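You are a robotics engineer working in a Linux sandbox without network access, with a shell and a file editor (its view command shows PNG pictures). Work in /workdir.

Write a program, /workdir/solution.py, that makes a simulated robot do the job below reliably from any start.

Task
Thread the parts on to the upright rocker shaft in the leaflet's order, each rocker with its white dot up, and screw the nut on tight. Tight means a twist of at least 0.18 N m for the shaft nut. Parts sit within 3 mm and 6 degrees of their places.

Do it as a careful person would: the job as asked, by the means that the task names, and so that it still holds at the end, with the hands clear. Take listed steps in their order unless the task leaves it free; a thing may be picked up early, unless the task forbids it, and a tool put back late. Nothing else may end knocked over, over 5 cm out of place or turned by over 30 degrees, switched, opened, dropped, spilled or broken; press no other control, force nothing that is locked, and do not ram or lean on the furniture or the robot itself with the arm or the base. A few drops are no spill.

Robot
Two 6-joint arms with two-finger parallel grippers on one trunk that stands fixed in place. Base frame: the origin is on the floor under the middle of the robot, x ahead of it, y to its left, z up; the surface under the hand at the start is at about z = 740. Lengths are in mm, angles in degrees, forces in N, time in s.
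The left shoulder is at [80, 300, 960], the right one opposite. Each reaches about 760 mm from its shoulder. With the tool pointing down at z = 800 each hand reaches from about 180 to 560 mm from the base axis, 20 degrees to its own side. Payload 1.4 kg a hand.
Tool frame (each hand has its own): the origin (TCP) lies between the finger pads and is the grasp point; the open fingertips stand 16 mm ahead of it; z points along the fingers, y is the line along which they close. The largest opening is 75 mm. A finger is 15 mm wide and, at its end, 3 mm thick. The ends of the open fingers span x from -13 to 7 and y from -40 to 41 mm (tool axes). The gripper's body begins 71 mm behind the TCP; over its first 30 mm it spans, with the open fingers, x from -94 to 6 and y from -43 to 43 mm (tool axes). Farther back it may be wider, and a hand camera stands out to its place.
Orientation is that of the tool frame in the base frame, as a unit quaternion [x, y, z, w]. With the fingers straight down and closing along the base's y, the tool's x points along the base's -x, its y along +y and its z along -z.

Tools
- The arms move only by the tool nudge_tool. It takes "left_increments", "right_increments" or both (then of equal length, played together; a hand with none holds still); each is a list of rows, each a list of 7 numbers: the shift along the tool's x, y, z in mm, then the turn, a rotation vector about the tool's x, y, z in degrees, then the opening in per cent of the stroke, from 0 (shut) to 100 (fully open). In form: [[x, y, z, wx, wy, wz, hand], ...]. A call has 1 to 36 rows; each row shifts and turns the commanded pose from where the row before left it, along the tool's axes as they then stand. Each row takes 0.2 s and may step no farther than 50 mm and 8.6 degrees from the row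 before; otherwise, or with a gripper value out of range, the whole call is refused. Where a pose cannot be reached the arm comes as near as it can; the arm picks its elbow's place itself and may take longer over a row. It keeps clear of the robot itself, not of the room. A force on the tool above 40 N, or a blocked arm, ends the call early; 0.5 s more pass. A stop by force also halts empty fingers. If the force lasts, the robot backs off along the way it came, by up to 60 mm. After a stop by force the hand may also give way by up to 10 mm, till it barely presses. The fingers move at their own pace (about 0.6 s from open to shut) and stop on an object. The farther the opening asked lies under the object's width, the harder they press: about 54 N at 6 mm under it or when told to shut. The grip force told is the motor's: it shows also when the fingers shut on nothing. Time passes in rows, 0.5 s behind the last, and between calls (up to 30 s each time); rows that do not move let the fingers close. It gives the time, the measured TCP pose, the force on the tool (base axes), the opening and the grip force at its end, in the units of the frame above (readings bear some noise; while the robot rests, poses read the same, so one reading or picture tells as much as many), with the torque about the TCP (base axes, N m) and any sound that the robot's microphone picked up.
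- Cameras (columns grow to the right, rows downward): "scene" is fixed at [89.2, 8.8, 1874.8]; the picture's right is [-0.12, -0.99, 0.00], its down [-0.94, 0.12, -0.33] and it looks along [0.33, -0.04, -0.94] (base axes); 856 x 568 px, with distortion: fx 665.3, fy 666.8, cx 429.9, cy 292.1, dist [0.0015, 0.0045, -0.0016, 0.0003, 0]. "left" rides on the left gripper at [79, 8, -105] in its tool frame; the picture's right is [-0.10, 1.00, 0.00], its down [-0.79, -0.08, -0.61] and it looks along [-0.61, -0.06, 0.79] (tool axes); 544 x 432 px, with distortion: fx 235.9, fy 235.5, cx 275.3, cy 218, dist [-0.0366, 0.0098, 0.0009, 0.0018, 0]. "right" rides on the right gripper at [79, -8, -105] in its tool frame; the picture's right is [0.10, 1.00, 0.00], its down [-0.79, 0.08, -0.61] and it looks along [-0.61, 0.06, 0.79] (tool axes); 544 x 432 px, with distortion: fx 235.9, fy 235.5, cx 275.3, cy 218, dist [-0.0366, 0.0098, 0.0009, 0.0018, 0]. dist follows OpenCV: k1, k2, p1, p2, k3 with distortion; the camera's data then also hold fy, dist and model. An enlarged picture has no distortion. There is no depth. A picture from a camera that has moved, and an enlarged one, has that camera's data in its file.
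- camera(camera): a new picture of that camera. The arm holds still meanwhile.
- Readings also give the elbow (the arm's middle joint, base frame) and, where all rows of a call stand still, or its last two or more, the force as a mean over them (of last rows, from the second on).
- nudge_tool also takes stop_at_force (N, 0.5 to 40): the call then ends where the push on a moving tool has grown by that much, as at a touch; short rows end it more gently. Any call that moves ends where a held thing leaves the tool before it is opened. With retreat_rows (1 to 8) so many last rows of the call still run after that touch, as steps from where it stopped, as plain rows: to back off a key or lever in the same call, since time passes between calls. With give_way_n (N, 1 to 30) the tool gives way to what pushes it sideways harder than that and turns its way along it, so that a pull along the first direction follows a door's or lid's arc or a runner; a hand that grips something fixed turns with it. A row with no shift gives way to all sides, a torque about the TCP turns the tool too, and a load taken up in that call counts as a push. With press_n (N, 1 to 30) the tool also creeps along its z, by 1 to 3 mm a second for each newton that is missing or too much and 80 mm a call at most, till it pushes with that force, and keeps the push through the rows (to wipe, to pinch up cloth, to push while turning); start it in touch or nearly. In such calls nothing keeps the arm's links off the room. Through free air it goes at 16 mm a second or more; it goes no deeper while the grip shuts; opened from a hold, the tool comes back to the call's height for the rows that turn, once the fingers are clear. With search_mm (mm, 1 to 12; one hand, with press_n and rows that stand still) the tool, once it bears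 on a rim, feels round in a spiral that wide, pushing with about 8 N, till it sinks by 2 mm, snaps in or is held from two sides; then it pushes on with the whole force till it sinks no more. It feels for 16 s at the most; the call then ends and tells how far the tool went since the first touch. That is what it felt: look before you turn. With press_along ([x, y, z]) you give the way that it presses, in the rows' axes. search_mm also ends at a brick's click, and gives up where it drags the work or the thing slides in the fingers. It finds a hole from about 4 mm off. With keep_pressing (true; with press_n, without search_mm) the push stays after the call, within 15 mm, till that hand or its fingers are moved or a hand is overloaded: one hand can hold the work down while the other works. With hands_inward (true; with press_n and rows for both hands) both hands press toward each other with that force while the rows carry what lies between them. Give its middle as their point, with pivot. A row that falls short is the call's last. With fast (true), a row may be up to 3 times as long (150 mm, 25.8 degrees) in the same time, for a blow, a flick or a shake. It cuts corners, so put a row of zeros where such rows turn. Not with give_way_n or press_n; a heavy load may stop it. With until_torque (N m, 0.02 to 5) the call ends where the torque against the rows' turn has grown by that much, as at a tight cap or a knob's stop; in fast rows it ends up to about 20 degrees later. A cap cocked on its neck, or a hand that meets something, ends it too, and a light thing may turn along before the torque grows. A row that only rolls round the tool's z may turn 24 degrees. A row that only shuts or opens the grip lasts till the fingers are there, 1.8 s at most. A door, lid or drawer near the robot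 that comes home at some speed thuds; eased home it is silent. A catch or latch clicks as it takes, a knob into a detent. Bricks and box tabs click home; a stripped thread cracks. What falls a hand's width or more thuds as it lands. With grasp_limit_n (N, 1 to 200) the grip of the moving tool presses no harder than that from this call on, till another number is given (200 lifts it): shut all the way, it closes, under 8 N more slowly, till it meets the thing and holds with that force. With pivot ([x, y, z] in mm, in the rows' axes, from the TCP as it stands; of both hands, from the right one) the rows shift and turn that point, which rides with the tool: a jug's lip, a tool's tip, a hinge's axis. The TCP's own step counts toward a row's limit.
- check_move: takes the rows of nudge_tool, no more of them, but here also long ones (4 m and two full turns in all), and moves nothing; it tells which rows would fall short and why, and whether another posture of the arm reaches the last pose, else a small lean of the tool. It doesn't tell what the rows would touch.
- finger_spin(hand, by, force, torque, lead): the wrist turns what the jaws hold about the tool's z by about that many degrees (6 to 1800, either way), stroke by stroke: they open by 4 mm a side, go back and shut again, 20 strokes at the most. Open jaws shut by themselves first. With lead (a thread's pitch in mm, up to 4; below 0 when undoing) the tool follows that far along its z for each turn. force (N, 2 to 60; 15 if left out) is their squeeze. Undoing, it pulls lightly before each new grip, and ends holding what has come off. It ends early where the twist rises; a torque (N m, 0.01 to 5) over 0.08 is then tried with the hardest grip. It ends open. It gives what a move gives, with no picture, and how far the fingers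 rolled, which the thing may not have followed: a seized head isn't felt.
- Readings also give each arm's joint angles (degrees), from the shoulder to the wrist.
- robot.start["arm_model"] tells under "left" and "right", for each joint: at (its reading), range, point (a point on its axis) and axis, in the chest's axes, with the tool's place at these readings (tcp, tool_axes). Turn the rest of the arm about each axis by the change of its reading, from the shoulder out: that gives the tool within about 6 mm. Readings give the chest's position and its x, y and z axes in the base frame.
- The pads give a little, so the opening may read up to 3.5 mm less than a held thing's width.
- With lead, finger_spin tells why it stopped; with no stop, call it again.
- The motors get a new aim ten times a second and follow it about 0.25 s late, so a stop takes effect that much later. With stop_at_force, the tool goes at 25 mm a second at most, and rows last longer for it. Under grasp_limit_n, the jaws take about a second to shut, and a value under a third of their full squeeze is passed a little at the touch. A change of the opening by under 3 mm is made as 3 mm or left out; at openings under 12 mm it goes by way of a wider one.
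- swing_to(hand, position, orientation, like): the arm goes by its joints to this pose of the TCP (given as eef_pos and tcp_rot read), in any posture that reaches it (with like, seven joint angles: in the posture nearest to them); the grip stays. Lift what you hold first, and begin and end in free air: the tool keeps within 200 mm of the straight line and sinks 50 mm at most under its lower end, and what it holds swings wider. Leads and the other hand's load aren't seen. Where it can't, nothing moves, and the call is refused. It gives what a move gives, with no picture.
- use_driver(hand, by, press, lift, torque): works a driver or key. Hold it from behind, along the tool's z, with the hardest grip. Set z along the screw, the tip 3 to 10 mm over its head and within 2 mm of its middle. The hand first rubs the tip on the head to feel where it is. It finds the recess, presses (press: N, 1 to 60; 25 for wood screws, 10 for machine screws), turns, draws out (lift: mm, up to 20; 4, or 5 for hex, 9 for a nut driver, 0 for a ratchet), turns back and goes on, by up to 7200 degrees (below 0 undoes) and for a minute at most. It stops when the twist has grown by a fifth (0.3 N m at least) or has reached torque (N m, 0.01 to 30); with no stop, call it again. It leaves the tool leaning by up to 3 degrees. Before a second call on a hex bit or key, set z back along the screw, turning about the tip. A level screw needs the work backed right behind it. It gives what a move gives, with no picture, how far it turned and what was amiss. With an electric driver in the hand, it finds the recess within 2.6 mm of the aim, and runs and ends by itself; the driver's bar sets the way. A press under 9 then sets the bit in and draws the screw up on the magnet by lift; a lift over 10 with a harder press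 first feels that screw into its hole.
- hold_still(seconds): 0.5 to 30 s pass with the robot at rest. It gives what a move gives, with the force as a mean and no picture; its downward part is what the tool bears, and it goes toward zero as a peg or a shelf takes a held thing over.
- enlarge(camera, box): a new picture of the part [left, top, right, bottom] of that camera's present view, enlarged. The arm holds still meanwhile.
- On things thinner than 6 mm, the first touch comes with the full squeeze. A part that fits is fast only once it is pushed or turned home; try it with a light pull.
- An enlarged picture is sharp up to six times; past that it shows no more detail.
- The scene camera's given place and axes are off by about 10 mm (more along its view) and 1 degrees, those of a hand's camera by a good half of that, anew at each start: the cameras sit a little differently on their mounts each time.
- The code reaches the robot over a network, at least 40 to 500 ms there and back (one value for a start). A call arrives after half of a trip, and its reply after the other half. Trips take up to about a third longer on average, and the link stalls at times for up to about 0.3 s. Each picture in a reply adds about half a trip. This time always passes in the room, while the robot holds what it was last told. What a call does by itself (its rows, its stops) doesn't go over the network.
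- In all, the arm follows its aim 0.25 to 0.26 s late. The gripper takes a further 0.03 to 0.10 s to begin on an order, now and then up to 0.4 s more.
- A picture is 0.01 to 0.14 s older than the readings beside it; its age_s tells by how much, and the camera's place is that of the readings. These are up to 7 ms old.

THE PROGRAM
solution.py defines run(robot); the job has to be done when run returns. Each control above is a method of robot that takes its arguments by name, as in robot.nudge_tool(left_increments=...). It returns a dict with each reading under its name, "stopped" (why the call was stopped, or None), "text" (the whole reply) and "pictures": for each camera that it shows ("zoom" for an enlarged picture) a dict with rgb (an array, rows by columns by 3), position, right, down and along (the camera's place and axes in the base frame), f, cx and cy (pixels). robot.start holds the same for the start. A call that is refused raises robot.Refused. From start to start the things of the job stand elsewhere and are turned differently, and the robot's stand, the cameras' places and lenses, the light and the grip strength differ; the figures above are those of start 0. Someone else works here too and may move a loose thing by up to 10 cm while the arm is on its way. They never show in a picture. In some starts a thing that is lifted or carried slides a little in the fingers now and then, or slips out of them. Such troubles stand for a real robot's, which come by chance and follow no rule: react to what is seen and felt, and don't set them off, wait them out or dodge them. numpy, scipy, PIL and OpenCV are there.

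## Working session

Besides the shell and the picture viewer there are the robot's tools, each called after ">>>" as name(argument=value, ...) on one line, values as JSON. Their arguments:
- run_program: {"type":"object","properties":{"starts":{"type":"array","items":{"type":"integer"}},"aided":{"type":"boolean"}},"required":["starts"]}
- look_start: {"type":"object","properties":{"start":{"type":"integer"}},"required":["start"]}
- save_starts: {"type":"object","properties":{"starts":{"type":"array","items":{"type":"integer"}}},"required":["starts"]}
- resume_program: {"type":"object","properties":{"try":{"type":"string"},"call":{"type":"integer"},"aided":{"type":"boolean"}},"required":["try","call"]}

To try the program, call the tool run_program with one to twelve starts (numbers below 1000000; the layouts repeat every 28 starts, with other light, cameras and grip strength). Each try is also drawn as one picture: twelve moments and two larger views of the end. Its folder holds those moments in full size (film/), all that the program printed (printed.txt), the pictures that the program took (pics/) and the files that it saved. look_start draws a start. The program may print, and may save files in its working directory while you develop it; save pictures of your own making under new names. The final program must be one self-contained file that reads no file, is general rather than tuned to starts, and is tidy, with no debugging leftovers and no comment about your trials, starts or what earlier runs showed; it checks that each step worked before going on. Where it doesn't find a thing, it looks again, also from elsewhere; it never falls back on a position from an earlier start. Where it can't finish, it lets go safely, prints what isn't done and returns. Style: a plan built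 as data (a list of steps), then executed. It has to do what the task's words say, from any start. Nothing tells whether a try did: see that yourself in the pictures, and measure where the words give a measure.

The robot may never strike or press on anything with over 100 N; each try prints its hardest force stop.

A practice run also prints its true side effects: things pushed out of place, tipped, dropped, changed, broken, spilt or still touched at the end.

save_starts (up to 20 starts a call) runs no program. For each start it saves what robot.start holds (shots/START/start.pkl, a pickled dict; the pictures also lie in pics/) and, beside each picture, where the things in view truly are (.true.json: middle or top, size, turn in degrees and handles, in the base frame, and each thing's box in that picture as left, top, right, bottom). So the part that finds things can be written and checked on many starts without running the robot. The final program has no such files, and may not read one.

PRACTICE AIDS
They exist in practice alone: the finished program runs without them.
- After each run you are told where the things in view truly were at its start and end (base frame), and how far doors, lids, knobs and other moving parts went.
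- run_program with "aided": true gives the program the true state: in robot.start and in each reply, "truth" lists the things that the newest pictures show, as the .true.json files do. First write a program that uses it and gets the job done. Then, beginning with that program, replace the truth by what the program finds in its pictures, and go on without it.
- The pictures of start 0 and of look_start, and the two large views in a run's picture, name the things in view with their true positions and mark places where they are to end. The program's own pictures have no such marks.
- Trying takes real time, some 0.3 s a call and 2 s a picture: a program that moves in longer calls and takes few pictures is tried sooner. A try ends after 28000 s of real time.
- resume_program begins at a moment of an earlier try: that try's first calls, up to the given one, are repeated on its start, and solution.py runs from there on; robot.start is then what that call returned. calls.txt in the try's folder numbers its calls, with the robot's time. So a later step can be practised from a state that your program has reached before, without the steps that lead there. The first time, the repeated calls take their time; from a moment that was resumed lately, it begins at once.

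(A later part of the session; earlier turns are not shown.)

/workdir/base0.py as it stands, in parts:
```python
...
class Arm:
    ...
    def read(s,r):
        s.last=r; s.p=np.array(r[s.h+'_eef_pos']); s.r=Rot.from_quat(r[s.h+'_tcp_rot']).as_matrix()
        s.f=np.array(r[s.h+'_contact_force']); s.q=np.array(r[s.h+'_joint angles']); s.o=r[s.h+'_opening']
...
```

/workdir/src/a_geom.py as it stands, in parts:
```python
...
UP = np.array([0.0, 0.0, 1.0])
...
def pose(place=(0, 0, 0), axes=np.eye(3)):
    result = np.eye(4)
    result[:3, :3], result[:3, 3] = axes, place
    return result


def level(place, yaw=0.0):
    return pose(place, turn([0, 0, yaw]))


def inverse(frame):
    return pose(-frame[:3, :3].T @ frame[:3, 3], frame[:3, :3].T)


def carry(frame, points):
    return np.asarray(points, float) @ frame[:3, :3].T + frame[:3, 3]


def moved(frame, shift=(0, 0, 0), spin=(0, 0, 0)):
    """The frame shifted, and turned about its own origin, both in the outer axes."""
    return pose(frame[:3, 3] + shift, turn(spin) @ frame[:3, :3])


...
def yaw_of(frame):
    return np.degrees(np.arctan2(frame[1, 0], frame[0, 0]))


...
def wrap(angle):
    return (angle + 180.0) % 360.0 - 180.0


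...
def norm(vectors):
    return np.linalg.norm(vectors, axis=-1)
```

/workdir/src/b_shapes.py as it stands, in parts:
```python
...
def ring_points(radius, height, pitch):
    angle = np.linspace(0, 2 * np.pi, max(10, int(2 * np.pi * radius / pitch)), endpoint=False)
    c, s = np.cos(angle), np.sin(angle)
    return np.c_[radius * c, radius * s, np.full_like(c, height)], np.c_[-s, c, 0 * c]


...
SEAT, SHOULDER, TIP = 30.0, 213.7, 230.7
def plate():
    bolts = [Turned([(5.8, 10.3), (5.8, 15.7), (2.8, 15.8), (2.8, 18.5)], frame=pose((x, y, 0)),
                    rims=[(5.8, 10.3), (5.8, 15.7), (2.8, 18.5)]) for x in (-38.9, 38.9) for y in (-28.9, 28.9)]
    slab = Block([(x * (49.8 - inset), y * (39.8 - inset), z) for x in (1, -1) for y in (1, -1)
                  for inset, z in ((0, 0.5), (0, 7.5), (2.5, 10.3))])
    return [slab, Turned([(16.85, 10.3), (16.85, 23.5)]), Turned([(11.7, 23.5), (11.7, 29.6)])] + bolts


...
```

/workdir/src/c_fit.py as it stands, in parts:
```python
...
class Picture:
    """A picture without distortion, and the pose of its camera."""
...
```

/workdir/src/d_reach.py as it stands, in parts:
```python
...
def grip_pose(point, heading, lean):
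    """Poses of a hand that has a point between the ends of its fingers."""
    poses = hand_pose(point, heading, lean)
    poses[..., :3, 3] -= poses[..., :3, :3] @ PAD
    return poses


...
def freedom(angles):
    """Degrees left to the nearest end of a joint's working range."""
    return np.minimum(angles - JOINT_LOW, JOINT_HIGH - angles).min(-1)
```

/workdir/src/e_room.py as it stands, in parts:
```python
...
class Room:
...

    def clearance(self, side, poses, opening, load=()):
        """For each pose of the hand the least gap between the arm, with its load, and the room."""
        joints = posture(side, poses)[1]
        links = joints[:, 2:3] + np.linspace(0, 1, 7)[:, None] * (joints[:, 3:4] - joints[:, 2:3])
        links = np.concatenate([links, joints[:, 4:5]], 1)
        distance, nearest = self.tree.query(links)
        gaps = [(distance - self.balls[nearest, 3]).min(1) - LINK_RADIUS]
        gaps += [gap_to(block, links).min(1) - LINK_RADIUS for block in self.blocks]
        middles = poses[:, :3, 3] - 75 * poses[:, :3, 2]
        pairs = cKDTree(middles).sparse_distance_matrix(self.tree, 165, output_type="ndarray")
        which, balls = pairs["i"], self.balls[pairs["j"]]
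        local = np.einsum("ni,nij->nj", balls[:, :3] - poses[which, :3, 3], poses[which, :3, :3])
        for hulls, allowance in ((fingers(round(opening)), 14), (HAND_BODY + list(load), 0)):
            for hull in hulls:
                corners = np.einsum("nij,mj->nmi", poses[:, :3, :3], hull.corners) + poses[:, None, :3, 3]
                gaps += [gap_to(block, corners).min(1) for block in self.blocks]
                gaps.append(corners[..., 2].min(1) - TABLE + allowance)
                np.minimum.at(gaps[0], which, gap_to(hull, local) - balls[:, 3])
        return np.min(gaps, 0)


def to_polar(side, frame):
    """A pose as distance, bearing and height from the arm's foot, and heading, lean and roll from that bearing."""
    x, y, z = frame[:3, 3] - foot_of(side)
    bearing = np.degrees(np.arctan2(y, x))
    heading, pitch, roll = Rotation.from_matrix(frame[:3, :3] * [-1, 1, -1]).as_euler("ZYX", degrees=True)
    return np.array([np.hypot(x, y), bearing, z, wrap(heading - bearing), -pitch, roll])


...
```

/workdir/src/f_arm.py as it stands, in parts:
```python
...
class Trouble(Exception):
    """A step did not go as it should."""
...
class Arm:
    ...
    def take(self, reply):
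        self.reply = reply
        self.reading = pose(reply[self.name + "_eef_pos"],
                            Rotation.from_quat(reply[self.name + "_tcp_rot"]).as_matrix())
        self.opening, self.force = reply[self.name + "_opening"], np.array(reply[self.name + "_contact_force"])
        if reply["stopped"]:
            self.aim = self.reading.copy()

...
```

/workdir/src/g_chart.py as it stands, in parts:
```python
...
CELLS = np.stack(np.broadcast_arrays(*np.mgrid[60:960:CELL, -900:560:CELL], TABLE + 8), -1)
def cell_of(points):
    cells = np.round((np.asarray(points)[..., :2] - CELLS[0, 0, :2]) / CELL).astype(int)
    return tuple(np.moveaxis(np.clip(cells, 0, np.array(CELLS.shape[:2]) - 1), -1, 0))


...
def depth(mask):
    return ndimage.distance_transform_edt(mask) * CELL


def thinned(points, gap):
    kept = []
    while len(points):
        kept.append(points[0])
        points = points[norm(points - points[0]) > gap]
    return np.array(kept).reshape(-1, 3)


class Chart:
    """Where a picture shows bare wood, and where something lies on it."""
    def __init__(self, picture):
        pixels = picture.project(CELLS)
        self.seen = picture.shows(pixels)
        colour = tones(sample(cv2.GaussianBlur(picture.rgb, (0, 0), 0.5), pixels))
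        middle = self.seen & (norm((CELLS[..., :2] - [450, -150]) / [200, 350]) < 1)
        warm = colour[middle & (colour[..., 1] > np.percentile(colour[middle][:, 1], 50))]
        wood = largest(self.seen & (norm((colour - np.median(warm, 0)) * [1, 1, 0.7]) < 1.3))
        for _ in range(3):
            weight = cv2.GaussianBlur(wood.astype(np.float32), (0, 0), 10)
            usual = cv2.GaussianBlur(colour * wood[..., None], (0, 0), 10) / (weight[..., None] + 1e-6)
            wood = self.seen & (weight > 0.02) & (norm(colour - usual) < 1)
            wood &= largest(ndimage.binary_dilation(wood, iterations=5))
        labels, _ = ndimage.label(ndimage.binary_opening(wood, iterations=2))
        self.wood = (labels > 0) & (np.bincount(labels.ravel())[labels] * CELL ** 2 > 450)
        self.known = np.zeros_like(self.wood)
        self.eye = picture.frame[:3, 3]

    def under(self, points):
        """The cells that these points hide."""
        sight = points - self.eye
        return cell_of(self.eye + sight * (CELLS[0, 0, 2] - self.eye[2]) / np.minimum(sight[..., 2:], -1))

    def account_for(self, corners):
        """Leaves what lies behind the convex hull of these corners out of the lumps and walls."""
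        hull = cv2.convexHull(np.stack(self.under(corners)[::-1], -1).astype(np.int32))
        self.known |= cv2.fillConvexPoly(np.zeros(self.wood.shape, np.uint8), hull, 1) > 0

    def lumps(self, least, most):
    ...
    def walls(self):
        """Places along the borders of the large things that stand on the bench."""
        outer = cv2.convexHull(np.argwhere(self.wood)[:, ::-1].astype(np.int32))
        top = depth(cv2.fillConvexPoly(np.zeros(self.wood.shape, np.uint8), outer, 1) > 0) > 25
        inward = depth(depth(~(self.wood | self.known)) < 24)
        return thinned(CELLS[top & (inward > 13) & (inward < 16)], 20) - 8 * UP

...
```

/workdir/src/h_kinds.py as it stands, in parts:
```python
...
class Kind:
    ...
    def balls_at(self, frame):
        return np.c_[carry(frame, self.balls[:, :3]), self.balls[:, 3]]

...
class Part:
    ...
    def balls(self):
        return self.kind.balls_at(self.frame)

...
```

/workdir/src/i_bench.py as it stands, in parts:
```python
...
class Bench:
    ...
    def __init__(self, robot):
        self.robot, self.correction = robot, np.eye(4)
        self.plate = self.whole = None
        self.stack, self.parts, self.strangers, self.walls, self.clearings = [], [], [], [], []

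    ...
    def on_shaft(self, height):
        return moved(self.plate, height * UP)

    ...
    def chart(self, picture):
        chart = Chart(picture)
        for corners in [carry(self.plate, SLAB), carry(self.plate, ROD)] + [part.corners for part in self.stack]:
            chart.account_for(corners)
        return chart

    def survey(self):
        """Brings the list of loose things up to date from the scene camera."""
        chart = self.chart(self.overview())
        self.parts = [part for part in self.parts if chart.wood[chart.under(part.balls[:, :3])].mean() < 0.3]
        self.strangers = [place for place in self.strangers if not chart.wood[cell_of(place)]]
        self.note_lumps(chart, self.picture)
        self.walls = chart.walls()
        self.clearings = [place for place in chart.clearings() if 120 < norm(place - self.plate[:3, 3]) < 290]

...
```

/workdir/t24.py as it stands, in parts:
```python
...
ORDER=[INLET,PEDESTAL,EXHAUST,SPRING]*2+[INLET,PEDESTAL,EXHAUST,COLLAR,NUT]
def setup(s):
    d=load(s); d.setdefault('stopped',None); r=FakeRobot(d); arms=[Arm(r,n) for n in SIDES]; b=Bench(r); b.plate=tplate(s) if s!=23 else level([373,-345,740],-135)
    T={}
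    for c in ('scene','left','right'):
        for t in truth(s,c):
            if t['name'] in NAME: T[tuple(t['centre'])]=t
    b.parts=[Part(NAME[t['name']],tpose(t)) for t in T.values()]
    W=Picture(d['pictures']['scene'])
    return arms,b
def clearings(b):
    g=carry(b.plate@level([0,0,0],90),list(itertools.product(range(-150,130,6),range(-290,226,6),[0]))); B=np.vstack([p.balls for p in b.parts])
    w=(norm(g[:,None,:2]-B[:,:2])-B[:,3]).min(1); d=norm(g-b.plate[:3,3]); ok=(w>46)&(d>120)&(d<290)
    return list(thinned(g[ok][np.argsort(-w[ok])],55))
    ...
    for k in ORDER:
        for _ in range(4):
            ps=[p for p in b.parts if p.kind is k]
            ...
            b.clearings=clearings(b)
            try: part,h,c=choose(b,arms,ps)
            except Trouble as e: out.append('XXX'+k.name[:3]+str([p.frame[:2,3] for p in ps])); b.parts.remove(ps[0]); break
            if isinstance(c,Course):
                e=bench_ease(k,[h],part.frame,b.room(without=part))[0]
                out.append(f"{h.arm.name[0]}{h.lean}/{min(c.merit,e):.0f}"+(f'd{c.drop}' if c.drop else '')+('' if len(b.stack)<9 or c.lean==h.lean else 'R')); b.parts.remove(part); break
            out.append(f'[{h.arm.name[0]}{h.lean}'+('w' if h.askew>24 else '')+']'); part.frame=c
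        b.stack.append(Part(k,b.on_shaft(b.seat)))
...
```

View /workdir/view/a.png

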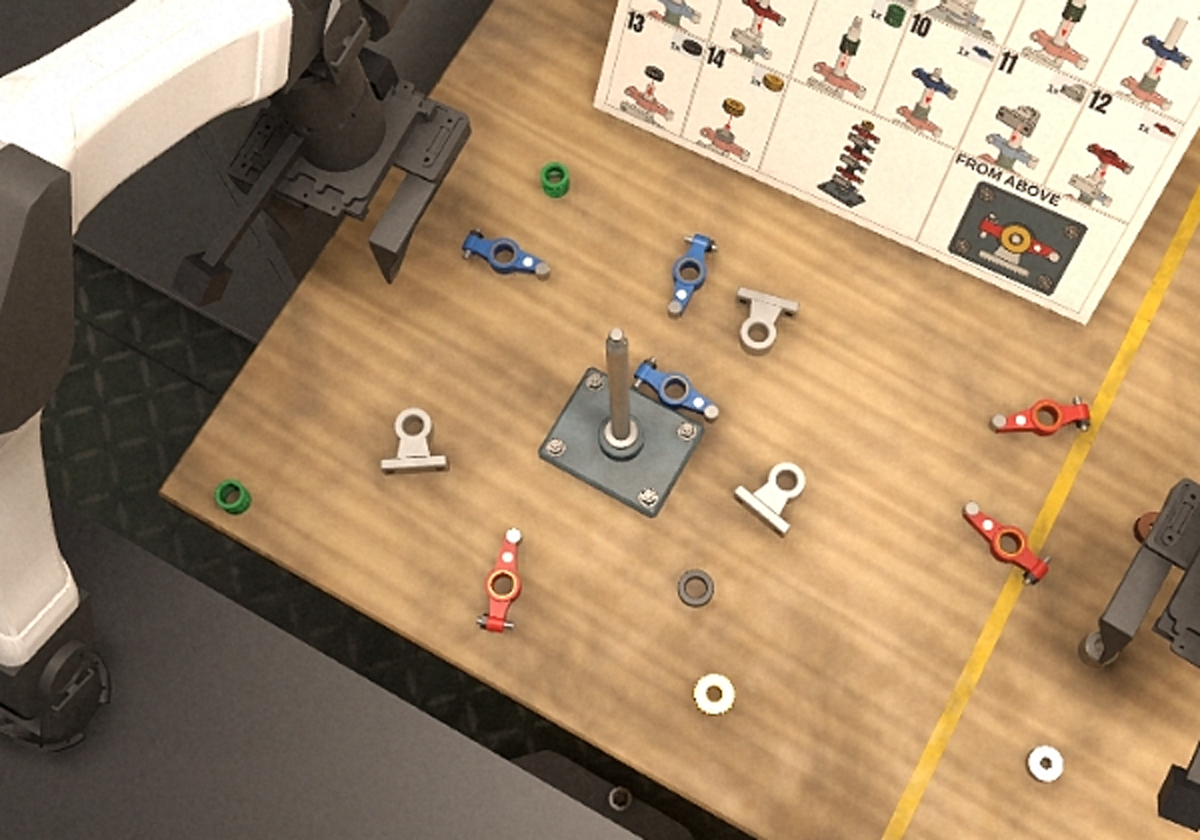

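```bash
cd /workdir && cat > src/j_plan.py <<'EOF'


# ---------------------------------------------------------------- choosing holds

HOVER, BACK_OFF, WIDE, SPARE = 55.0, 55.0, 48.0, 15.0
OVER_TIP = TIP + 25
LEAN_HEIGHT = TIP - 55      # a part can go down so far before the hand has to lean clear of the shaft
LOW_LEAN = 60
Hold = namedtuple("Hold", "arm slant lean askew")
Course = namedtuple("Course", "merit first last lean drop")
Choice = namedtuple("Choice", "merit how part hold goal")


def ease(arm, poses, room, opening):
    """For each row of poses the reach and the room that there is to spare; under zero it cannot be done."""
    spare = np.minimum(arm.freedom(poses.reshape(-1, 4, 4)).reshape(len(poses), -1).min(1), SPARE)
    able = spare > 0
    if able.any():
        gaps = room.clearance(arm.side, poses[able].reshape(-1, 4, 4), opening).reshape(able.sum(), -1).min(1)
        spare[able] = np.minimum(spare[able], 1.5 * gaps - 1.5)
    return spare


def backed_off(poses):
    return poses @ pose((0, 0, -BACK_OFF))


def holds_of(sides, arms, leans=range(5, 51, 5)):
    slants = [(side + off, abs(off)) for side in sides for off in range(-24, 25, 8)]
    return [Hold(arm, slant, lean, askew) for arm in arms for lean in leans
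            for slant, askew in slants or [(slant, 0) for slant in range(0, 360, 15)]]


def hand_on(frame, height, slant, lean):
    """The pose of a hand with its fingertips at this height on a part's axis."""
    return grip_pose(frame[:3, 3] + height * UP, yaw_of(frame) + slant, lean)


def bench_ease(holds, frame, height, opening, room):
    """How well each hold can come down on a part that lies on the bench in this pose."""
    merits = np.zeros(len(holds))
    for arm in {hold.arm for hold in holds}:
        chosen = [number for number, hold in enumerate(holds) if hold.arm is arm]
        slants, leans, askew = np.array([holds[number][1:] for number in chosen], float).T
        poses = np.repeat(hand_on(frame, height, slants, leans)[:, None], 3, 1)
        poses[..., 2, 3] += [0, 20, HOVER]
        spare = ease(arm, poses, room, opening)
        merits[chosen] = np.minimum(spare, spare / (1 + ((leans - 30) / 40) ** 2 + (askew / 40) ** 2))
    return merits


def best_course(bench, room, kind, hold):
    """The best headings and lean with which a hold takes a part over the tip and down to its seat."""
    arm, seat = hold.arm, bench.seat
    if hold.askew > (8 if kind is PEDESTAL else 16):
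        return Course(-1, 0, 0, 0, 0)
    bearing = to_polar(arm.side, bench.plate)[1]
    if kind.sides:
        last = bearing + wrap(yaw_of(bench.plate) + hold.slant - bearing)
        headings = [(first, last) for first in np.linspace(last, bearing, 4)]
    else:
        headings = [(heading, heading) for heading in bearing + np.arange(-45, 46, 15)]
    leans = [hold.lean] * (seat >= LEAN_HEIGHT) + [LOW_LEAN] * (kind not in (COLLAR, NUT))
    ways = [(*pair, lean, drop) for pair in headings for lean in leans for drop in ([0] if bench.stack else [0, 7, 14])]
    middle, swing = max(LEAN_HEIGHT, seat + 3), 42 * (kind is NUT)
    stops = np.array([[(OVER_TIP, first, hold.lean), (middle, first + swing, hold.lean), (middle, first - swing, lean),
                       (middle, last, lean), (seat + drop, last, lean)] for first, last, lean, drop in ways])
    poses = grip_pose(bench.plate[:3, 3] + (stops[..., :1] + kind.grip_height) * UP, stops[..., 1], stops[..., 2])
    merits = ease(arm, np.concatenate([poses, backed_off(poses[:, -1:])], 1), room, kind.width + 14)
    merits /= [1 + abs(first - last) / 400 + drop / 10 + (lean != leans[0]) for first, last, lean, drop in ways]
    return Course(merits.max(), *ways[merits.argmax()])


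def best_pick(parts, picks, goals):
    """The merit, the part and the number of the hold that suits both the picking and what follows."""
    merits = np.minimum(picks, goals)
    merits *= 1 + 0.01 * (picks + goals) * (merits > 0)
    which, number = np.unravel_index(merits.argmax(), merits.shape)
    return merits.max(), parts[which], number


def relays(bench, parts, holds, picks, goals):
    """Choices that lay a part down in a clearing, once or twice, to take it from there with a better hold."""
    kind, room = parts[0].kind, bench.room()
    places = [level(place, yaw) for place in bench.clearings[:14] for yaw in range(0, 360, 30 if kind.sides else 90)]
    eases = np.array([bench_ease(holds, place, kind.grip_height, WIDE, room) for place in places])
    for _ in range(2 if places else 0):
        onward = np.minimum(eases, goals).max(1, keepdims=True)
        worth = np.minimum(eases, onward) * (1 + 0.005 * np.maximum(eases + onward, 0))
        goals = worth.max(0)
        merit, part, number = best_pick(parts, picks, goals)
        yield Choice(0.25 * merit, "lay", part, holds[number], places[worth[:, number].argmax()])
        goals = 0.25 * goals


def slides(bench, part, holds):
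    """Choices that slide a part, with the fingertips in its bore, to where it is easier to take."""
    kind, room = part.kind, bench.room(without=part)
    hooks = holds_of((), {hold.arm for hold in holds}, (30, 40, 50))
    at_start = bench_ease(hooks, part.frame, kind.height + 1, 0, room)
    for shift in np.vstack([ring_points(length, 0, length / 2)[0] for length in (45, 90)]):
        frames = [moved(part.frame, share * shift) for share in np.linspace(0, 1, 12)]
        gaps = [room.gap(kind.balls_at(frame)) for frame in frames]
        if min(gaps) > min(gaps[0], 4) - 0.3 and bench.top[cell_of(frames[-1][:3, 3])]:
            merits = np.min([at_start] + [bench_ease(hooks, f, kind.height + 1, 0, room) for f in frames[5::6]], 0)
            after = bench_ease(holds, frames[-1], kind.grip_height, WIDE, room).max()
            merit = min(merits.max(), max(after, 0.1)) * (1 + 0.01 * after) / (25 + 0.05 * norm(shift))
            yield Choice(merit, "slide", part, hooks[merits.argmax()], frames[-1])


def choose(bench, arms, parts):
    """What to do next with one of these parts: take it to the shaft, or first lay or slide it elsewhere."""
    kind, room = parts[0].kind, bench.room(stack=False)
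    holds = holds_of(kind.sides, arms)
    keys = [hold if kind.sides else hold._replace(slant=0) for hold in holds]
    courses = {key: best_course(bench, room, kind, key) for key in set(keys)}
    goals = np.array([courses[key].merit for key in keys])
    picks = np.array([bench_ease(holds, part.frame, kind.grip_height, WIDE, bench.room(part)) for part in parts])
    merit, part, number = best_pick(parts, picks, goals)
    choices = [Choice(merit, "take", part, holds[number], courses[keys[number]])]
    if merit < 4:
        choices += relays(bench, parts, holds, picks, goals)
    if max(choice.merit for choice in choices) < 0.5:
        choices += [choice for part in parts for choice in slides(bench, part, holds)]
    best = max(choices, key=lambda choice: choice.merit)
    if best.merit <= 0:
        raise Trouble(f"no hand can take a {kind.name} from where it lies")
    return best
EOF
python3 - <<'EOF'
p='src/e_room.py'; s=open(p).read()
s=s.replace('''    def clearance(self''','''    def gap(self, balls):
        return (norm(balls[:, None, :3] - self.balls[:, :3]) - balls[:, 3:] - self.balls[:, 3]).min()

    def clearance(self''')
open(p,'w').write(s)
p='src/g_chart.py'; s=open(p).read()
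s=s.replace('''        self.known = np.zeros_like(self.wood)
''','''        self.top = depth(filled(np.nonzero(self.wood))) > 25
        self.known = np.zeros_like(self.wood)
''').replace('''        hull = cv2.convexHull(np.stack(self.under(corners)[::-1], -1).astype(np.int32))
        self.known |= cv2.fillConvexPoly(np.zeros(self.wood.shape, np.uint8), hull, 1) > 0
''','''        self.known |= filled(self.under(corners))
''').replace('''        outer = cv2.convexHull(np.argwhere(self.wood)[:, ::-1].astype(np.int32))
        top = depth(cv2.fillConvexPoly(np.zeros(self.wood.shape, np.uint8), outer, 1) > 0) > 25
''','').replace('CELLS[top &','CELLS[self.top &').replace('''def thinned(''','''def filled(cells):
    """A mask of the convex hull of some cells."""
    hull = cv2.convexHull(np.stack(cells[::-1], -1).astype(np.int32))
    return cv2.fillConvexPoly(np.zeros(CELLS.shape[:2], np.uint8), hull, 1) > 0


def thinned(''')
open(p,'w').write(s)
p='src/i_bench.py'; s=open(p).read()
s=s.replace("self.plate = self.whole = None","self.plate = self.whole = self.top = None").replace("self.walls = chart.walls()","self.walls, self.top = chart.walls(), chart.top")
open(p,'w').write(s)
p='t24.py'; s=open(p).read()
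s=s.replace("try: part,h,c=choose(b,arms,ps)","try: m,how,part,h,c=choose(b,arms,ps)").replace("bench_ease(k,[h],part.frame,b.room(without=part))","bench_ease([h],part.frame,k.grip_height,WIDE,b.room(without=part))").replace("('w' if h.askew>24 else '')","('S' if how=='slide' else '')+f'/{m:.1f}'").replace("    W=Picture(d['pictures']['scene'])","    b.top=Chart(Picture(d['pictures']['scene'])).top").replace("range(4):","range(5):")
open(p,'w').write(s)
EOF
(python3 t24.py 0 1 4 5 12  > o1.txt 2>&1 &  python3 t24.py 15 23 26 3 > o2.txt 2>&1; wait); cat o1.txt o2.txt
```

```text
0 r40/12 r30/15 r35/14 r30/15 l50/4 r50/9 r35/14 r30/15 [l30/4.9] r35/14 r50/6 r40/8 r30/15 r30/15 5
1 r30/9 r30/15 l50/4 r30/15 [l30/4.9] r30/14 [r45/4.0] r30/14 [r30/4.9] r30/14 r30/15 [l30/4.9] r30/14 [l50S/0.5] l40/14 [r35/4.6] l40/14 r30/15 r30/15 16
4 l30/12 l30/9 r40/14 l30/15 [l15/2.9] l30/14 l30/15 l15/3 r45/13 XXXblu[array([458.05,  73.5 ])] [r30/4.7] l30/15 [l45/2.0] l30/14 l30/15 l30/15 14
5 l45/11 l40/14 r50/4 l40/14 l40/13 [r30/4.9] l40/14 r50/4 l50/9 [r50S/0.0] [r45/1.8] l40/13 [l25/4.5] l40/13 [r35/4.2] l45/12 l45/13 l45/13 11
12 l35/12 l35/14 r30/14 l30/15 [r30/4.9] l35/14 l30/14 l50/4 l30/15 [r30/4.9] l35/14 [r30/4.9] l35/14 [r25/4.9] l35/14 r25/9 r30/15 15
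15 r35/12 r30/14 r25/14 r30/15 l40/8 [l30/5.0] r30/15 [r30/4.9] r30/14 l45/13 l40/8 [r50S/0.5] r40/14 [r25/4.6] r40/14 l45/13 r30/15 13
23 r30/12 r30/13 r25/14 r30/15 r15/3 r15/7 [r20/4.4] r35/15 r40/14 [r40/3.2] r35/15 [r30/4.9] r30/14 [l50S/0.3] [l45/2.4] r35/15 r30/15 r30/15 16
26 r35/12 l30/15 [l30/4.9] l30/14 l30/15 l30/14 [r30/5.0] l30/15 [l25/4.8] l30/14 l30/15 l35/14 [l30S/0.6] [l30/4.9] l25/15 [r30S/0.6] [r30/2.3] l30/14 l45/13 l35/15 22
3 r45/7 [l30/4.9] l25/13 l20/13 l30/15 l25/14 [l30/4.9] l25/14 l20/13 l30/15 [l30/4.7] l25/14 [l40S/0.5] [l30/4.7] l30/14 r40/14 l30/15 l50/5 15
```

```bash
cd /workdir && cat > t25.py <<'EOF'
from t24 import *
arms,b=setup(4); part=min(b.parts,key=lambda p:norm(p.frame[:2,3]-[458,72])); b.parts=[part]
for k in ORDER[:8]: b.stack.append(Part(k,b.on_shaft(b.seat)))
room=b.room(part); hooks=holds_of((),arms,(30,40,50)); e=bench_ease(hooks,part.frame,15,0,room)
for i in np.argsort(-e)[:4]: print(hooks[i].arm.name,hooks[i][1:],e[i])
for shift in ring_points(45,0,22.5)[0]:
    fr=[moved(part.frame,s*shift) for s in np.linspace(0,1,12)]; print(shift,np.array([room.gap(part.kind.balls_at(f)) for f in fr]).round(0),b.top[cell_of(fr[-1][:3,3])])
EOF
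python3 t25.py
```

```text
right (210, 50, 0) 1.7618548209634923
left (330, 50, 0) -1.2500727517285242
right (195, 50, 0) -1.4552369980931807
right (210, 40, 0) -3.3639323615399164
[45.  0.  0.] [-1.  3.  7. 11. 15. 19. 24. 28. 32. 36. 40. 44.] True
[38.97 22.5   0.  ] [-1.  3.  6.  9. 13. 16. 20. 24. 27. 31. 34. 38.] True
[22.5  38.97  0.  ] [-1.  1.  3.  5.  7.  9. 11. 13. 15. 17. 19. 21.] True
[ 0. 45.  0.] [-1. -1. -1. -1. -1. -1. -1. -1. -1. -1. -1. -1.] True
[-22.5   38.97   0.  ] [ -1.  -3.  -5.  -7.  -9. -11. -13. -16. -17. -17. -19. -23.] True
[-38.97  22.5    0.  ] [ -1.  -4.  -8. -12. -16. -19. -20. -18. -17. -16. -20. -22.] True
[-45.   0.   0.] [ -1.  -5.  -9. -13. -17. -17. -17. -17. -17. -17. -16. -18.] True
[-38.97 -22.5    0.  ] [ -1.  -5.  -8. -12. -16. -19. -19. -17. -17. -18. -20. -23.] True
[-22.5  -38.97   0.  ] [ -1.  -3.  -6.  -7.  -9. -11. -13. -16. -16. -17. -16. -12.] True
[ -0. -45.   0.] [-1. -1. -1. -1. -1. -1. -1. -1. -1. -1.  0. -0.] True
[ 22.5  -38.97   0.  ] [-1.  1.  3.  5.  7.  9. 11. 13. 15. 17. 19. 22.] True
[ 38.97 -22.5    0.  ] [-1.  3.  6.  9. 13. 16. 20. 24. 27. 31. 34. 38.] True
```

```bash
cd /workdir && cat > t25.py <<'EOF'
from t24 import *
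for s in range(28):
    arms,b=setup(s); o=[]
    for p in b.parts:
        d=carry(inverse(b.plate@level([0,0,0],90)),p.frame[:3,3])
        if norm(d)<110: o.append((p.kind.name[:3],d[:2].round()))
    print(s,len(b.parts),o)
arms,b=setup(4); part=min(b.parts,key=lambda p:norm(p.frame[:2,3]-[458,72]))
for c in slides(b,part,holds_of(part.kind.sides,arms)): print(round(c.merit,2),c.hold.arm.name,c.hold[1:],c.goal[:2,3])
EOF
python3 t25.py
```

```text
0 13 []
1 13 []
2 13 [('spr', array([-96.,  -4.])), ('col', array([ 95., -55.]))]
3 13 []
4 13 [('blu', array([ 53., -17.]))]
5 13 []
6 13 []
7 13 [('blu', array([-72.,  25.]))]
8 13 [('spr', array([-107.,   -9.]))]
9 13 [('blu', array([30., 83.])), ('nut', array([ 93., -34.]))]
10 13 [('spr', array([-84.,  57.]))]
11 13 [('red', array([-102.,    7.])), ('ped', array([ 74., -22.])), ('col', array([-25., -94.]))]
12 13 [('red', array([-79., -20.])), ('col', array([76., 34.]))]
13 13 [('blu', array([-88.,  11.]))]
14 13 [('nut', array([47., 93.]))]
15 13 [('ped', array([23., 90.])), ('red', array([-102.,   14.]))]
16 13 []
17 13 [('blu', array([ 78., -76.]))]
18 13 [('ped', array([-63.,  -5.]))]
19 13 [('ped', array([-75., -76.])), ('nut', array([-56.,  72.]))]
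20 13 [('blu', array([-102.,   35.])), ('red', array([-88., -39.])), ('nut', array([-25.,  87.]))]
21 13 [('spr', array([-97., -17.])), ('col', array([-85.,  42.]))]
22 13 [('ped', array([ 62., -63.]))]
23 13 [('blu', array([ 26., -82.])), ('spr', array([107., -13.]))]
24 13 []
25 13 [('spr', array([55., 89.])), ('blu', array([ 85., -41.]))]
26 13 [('ped', array([85., 35.])), ('col', array([-75., -39.]))]
27 13 [('blu', array([-26., -83.]))]
0.09 right (195, 50, 0) [480.55 112.47]
0.18 right (195, 50, 0) [480.55  34.53]
0.0 right (195, 50, 0) [497.02  51.  ]
0.21 left (345, 30, 0) [503.05 151.44]
0.21 right (165, 30, 0) [503.05  -4.44]
```

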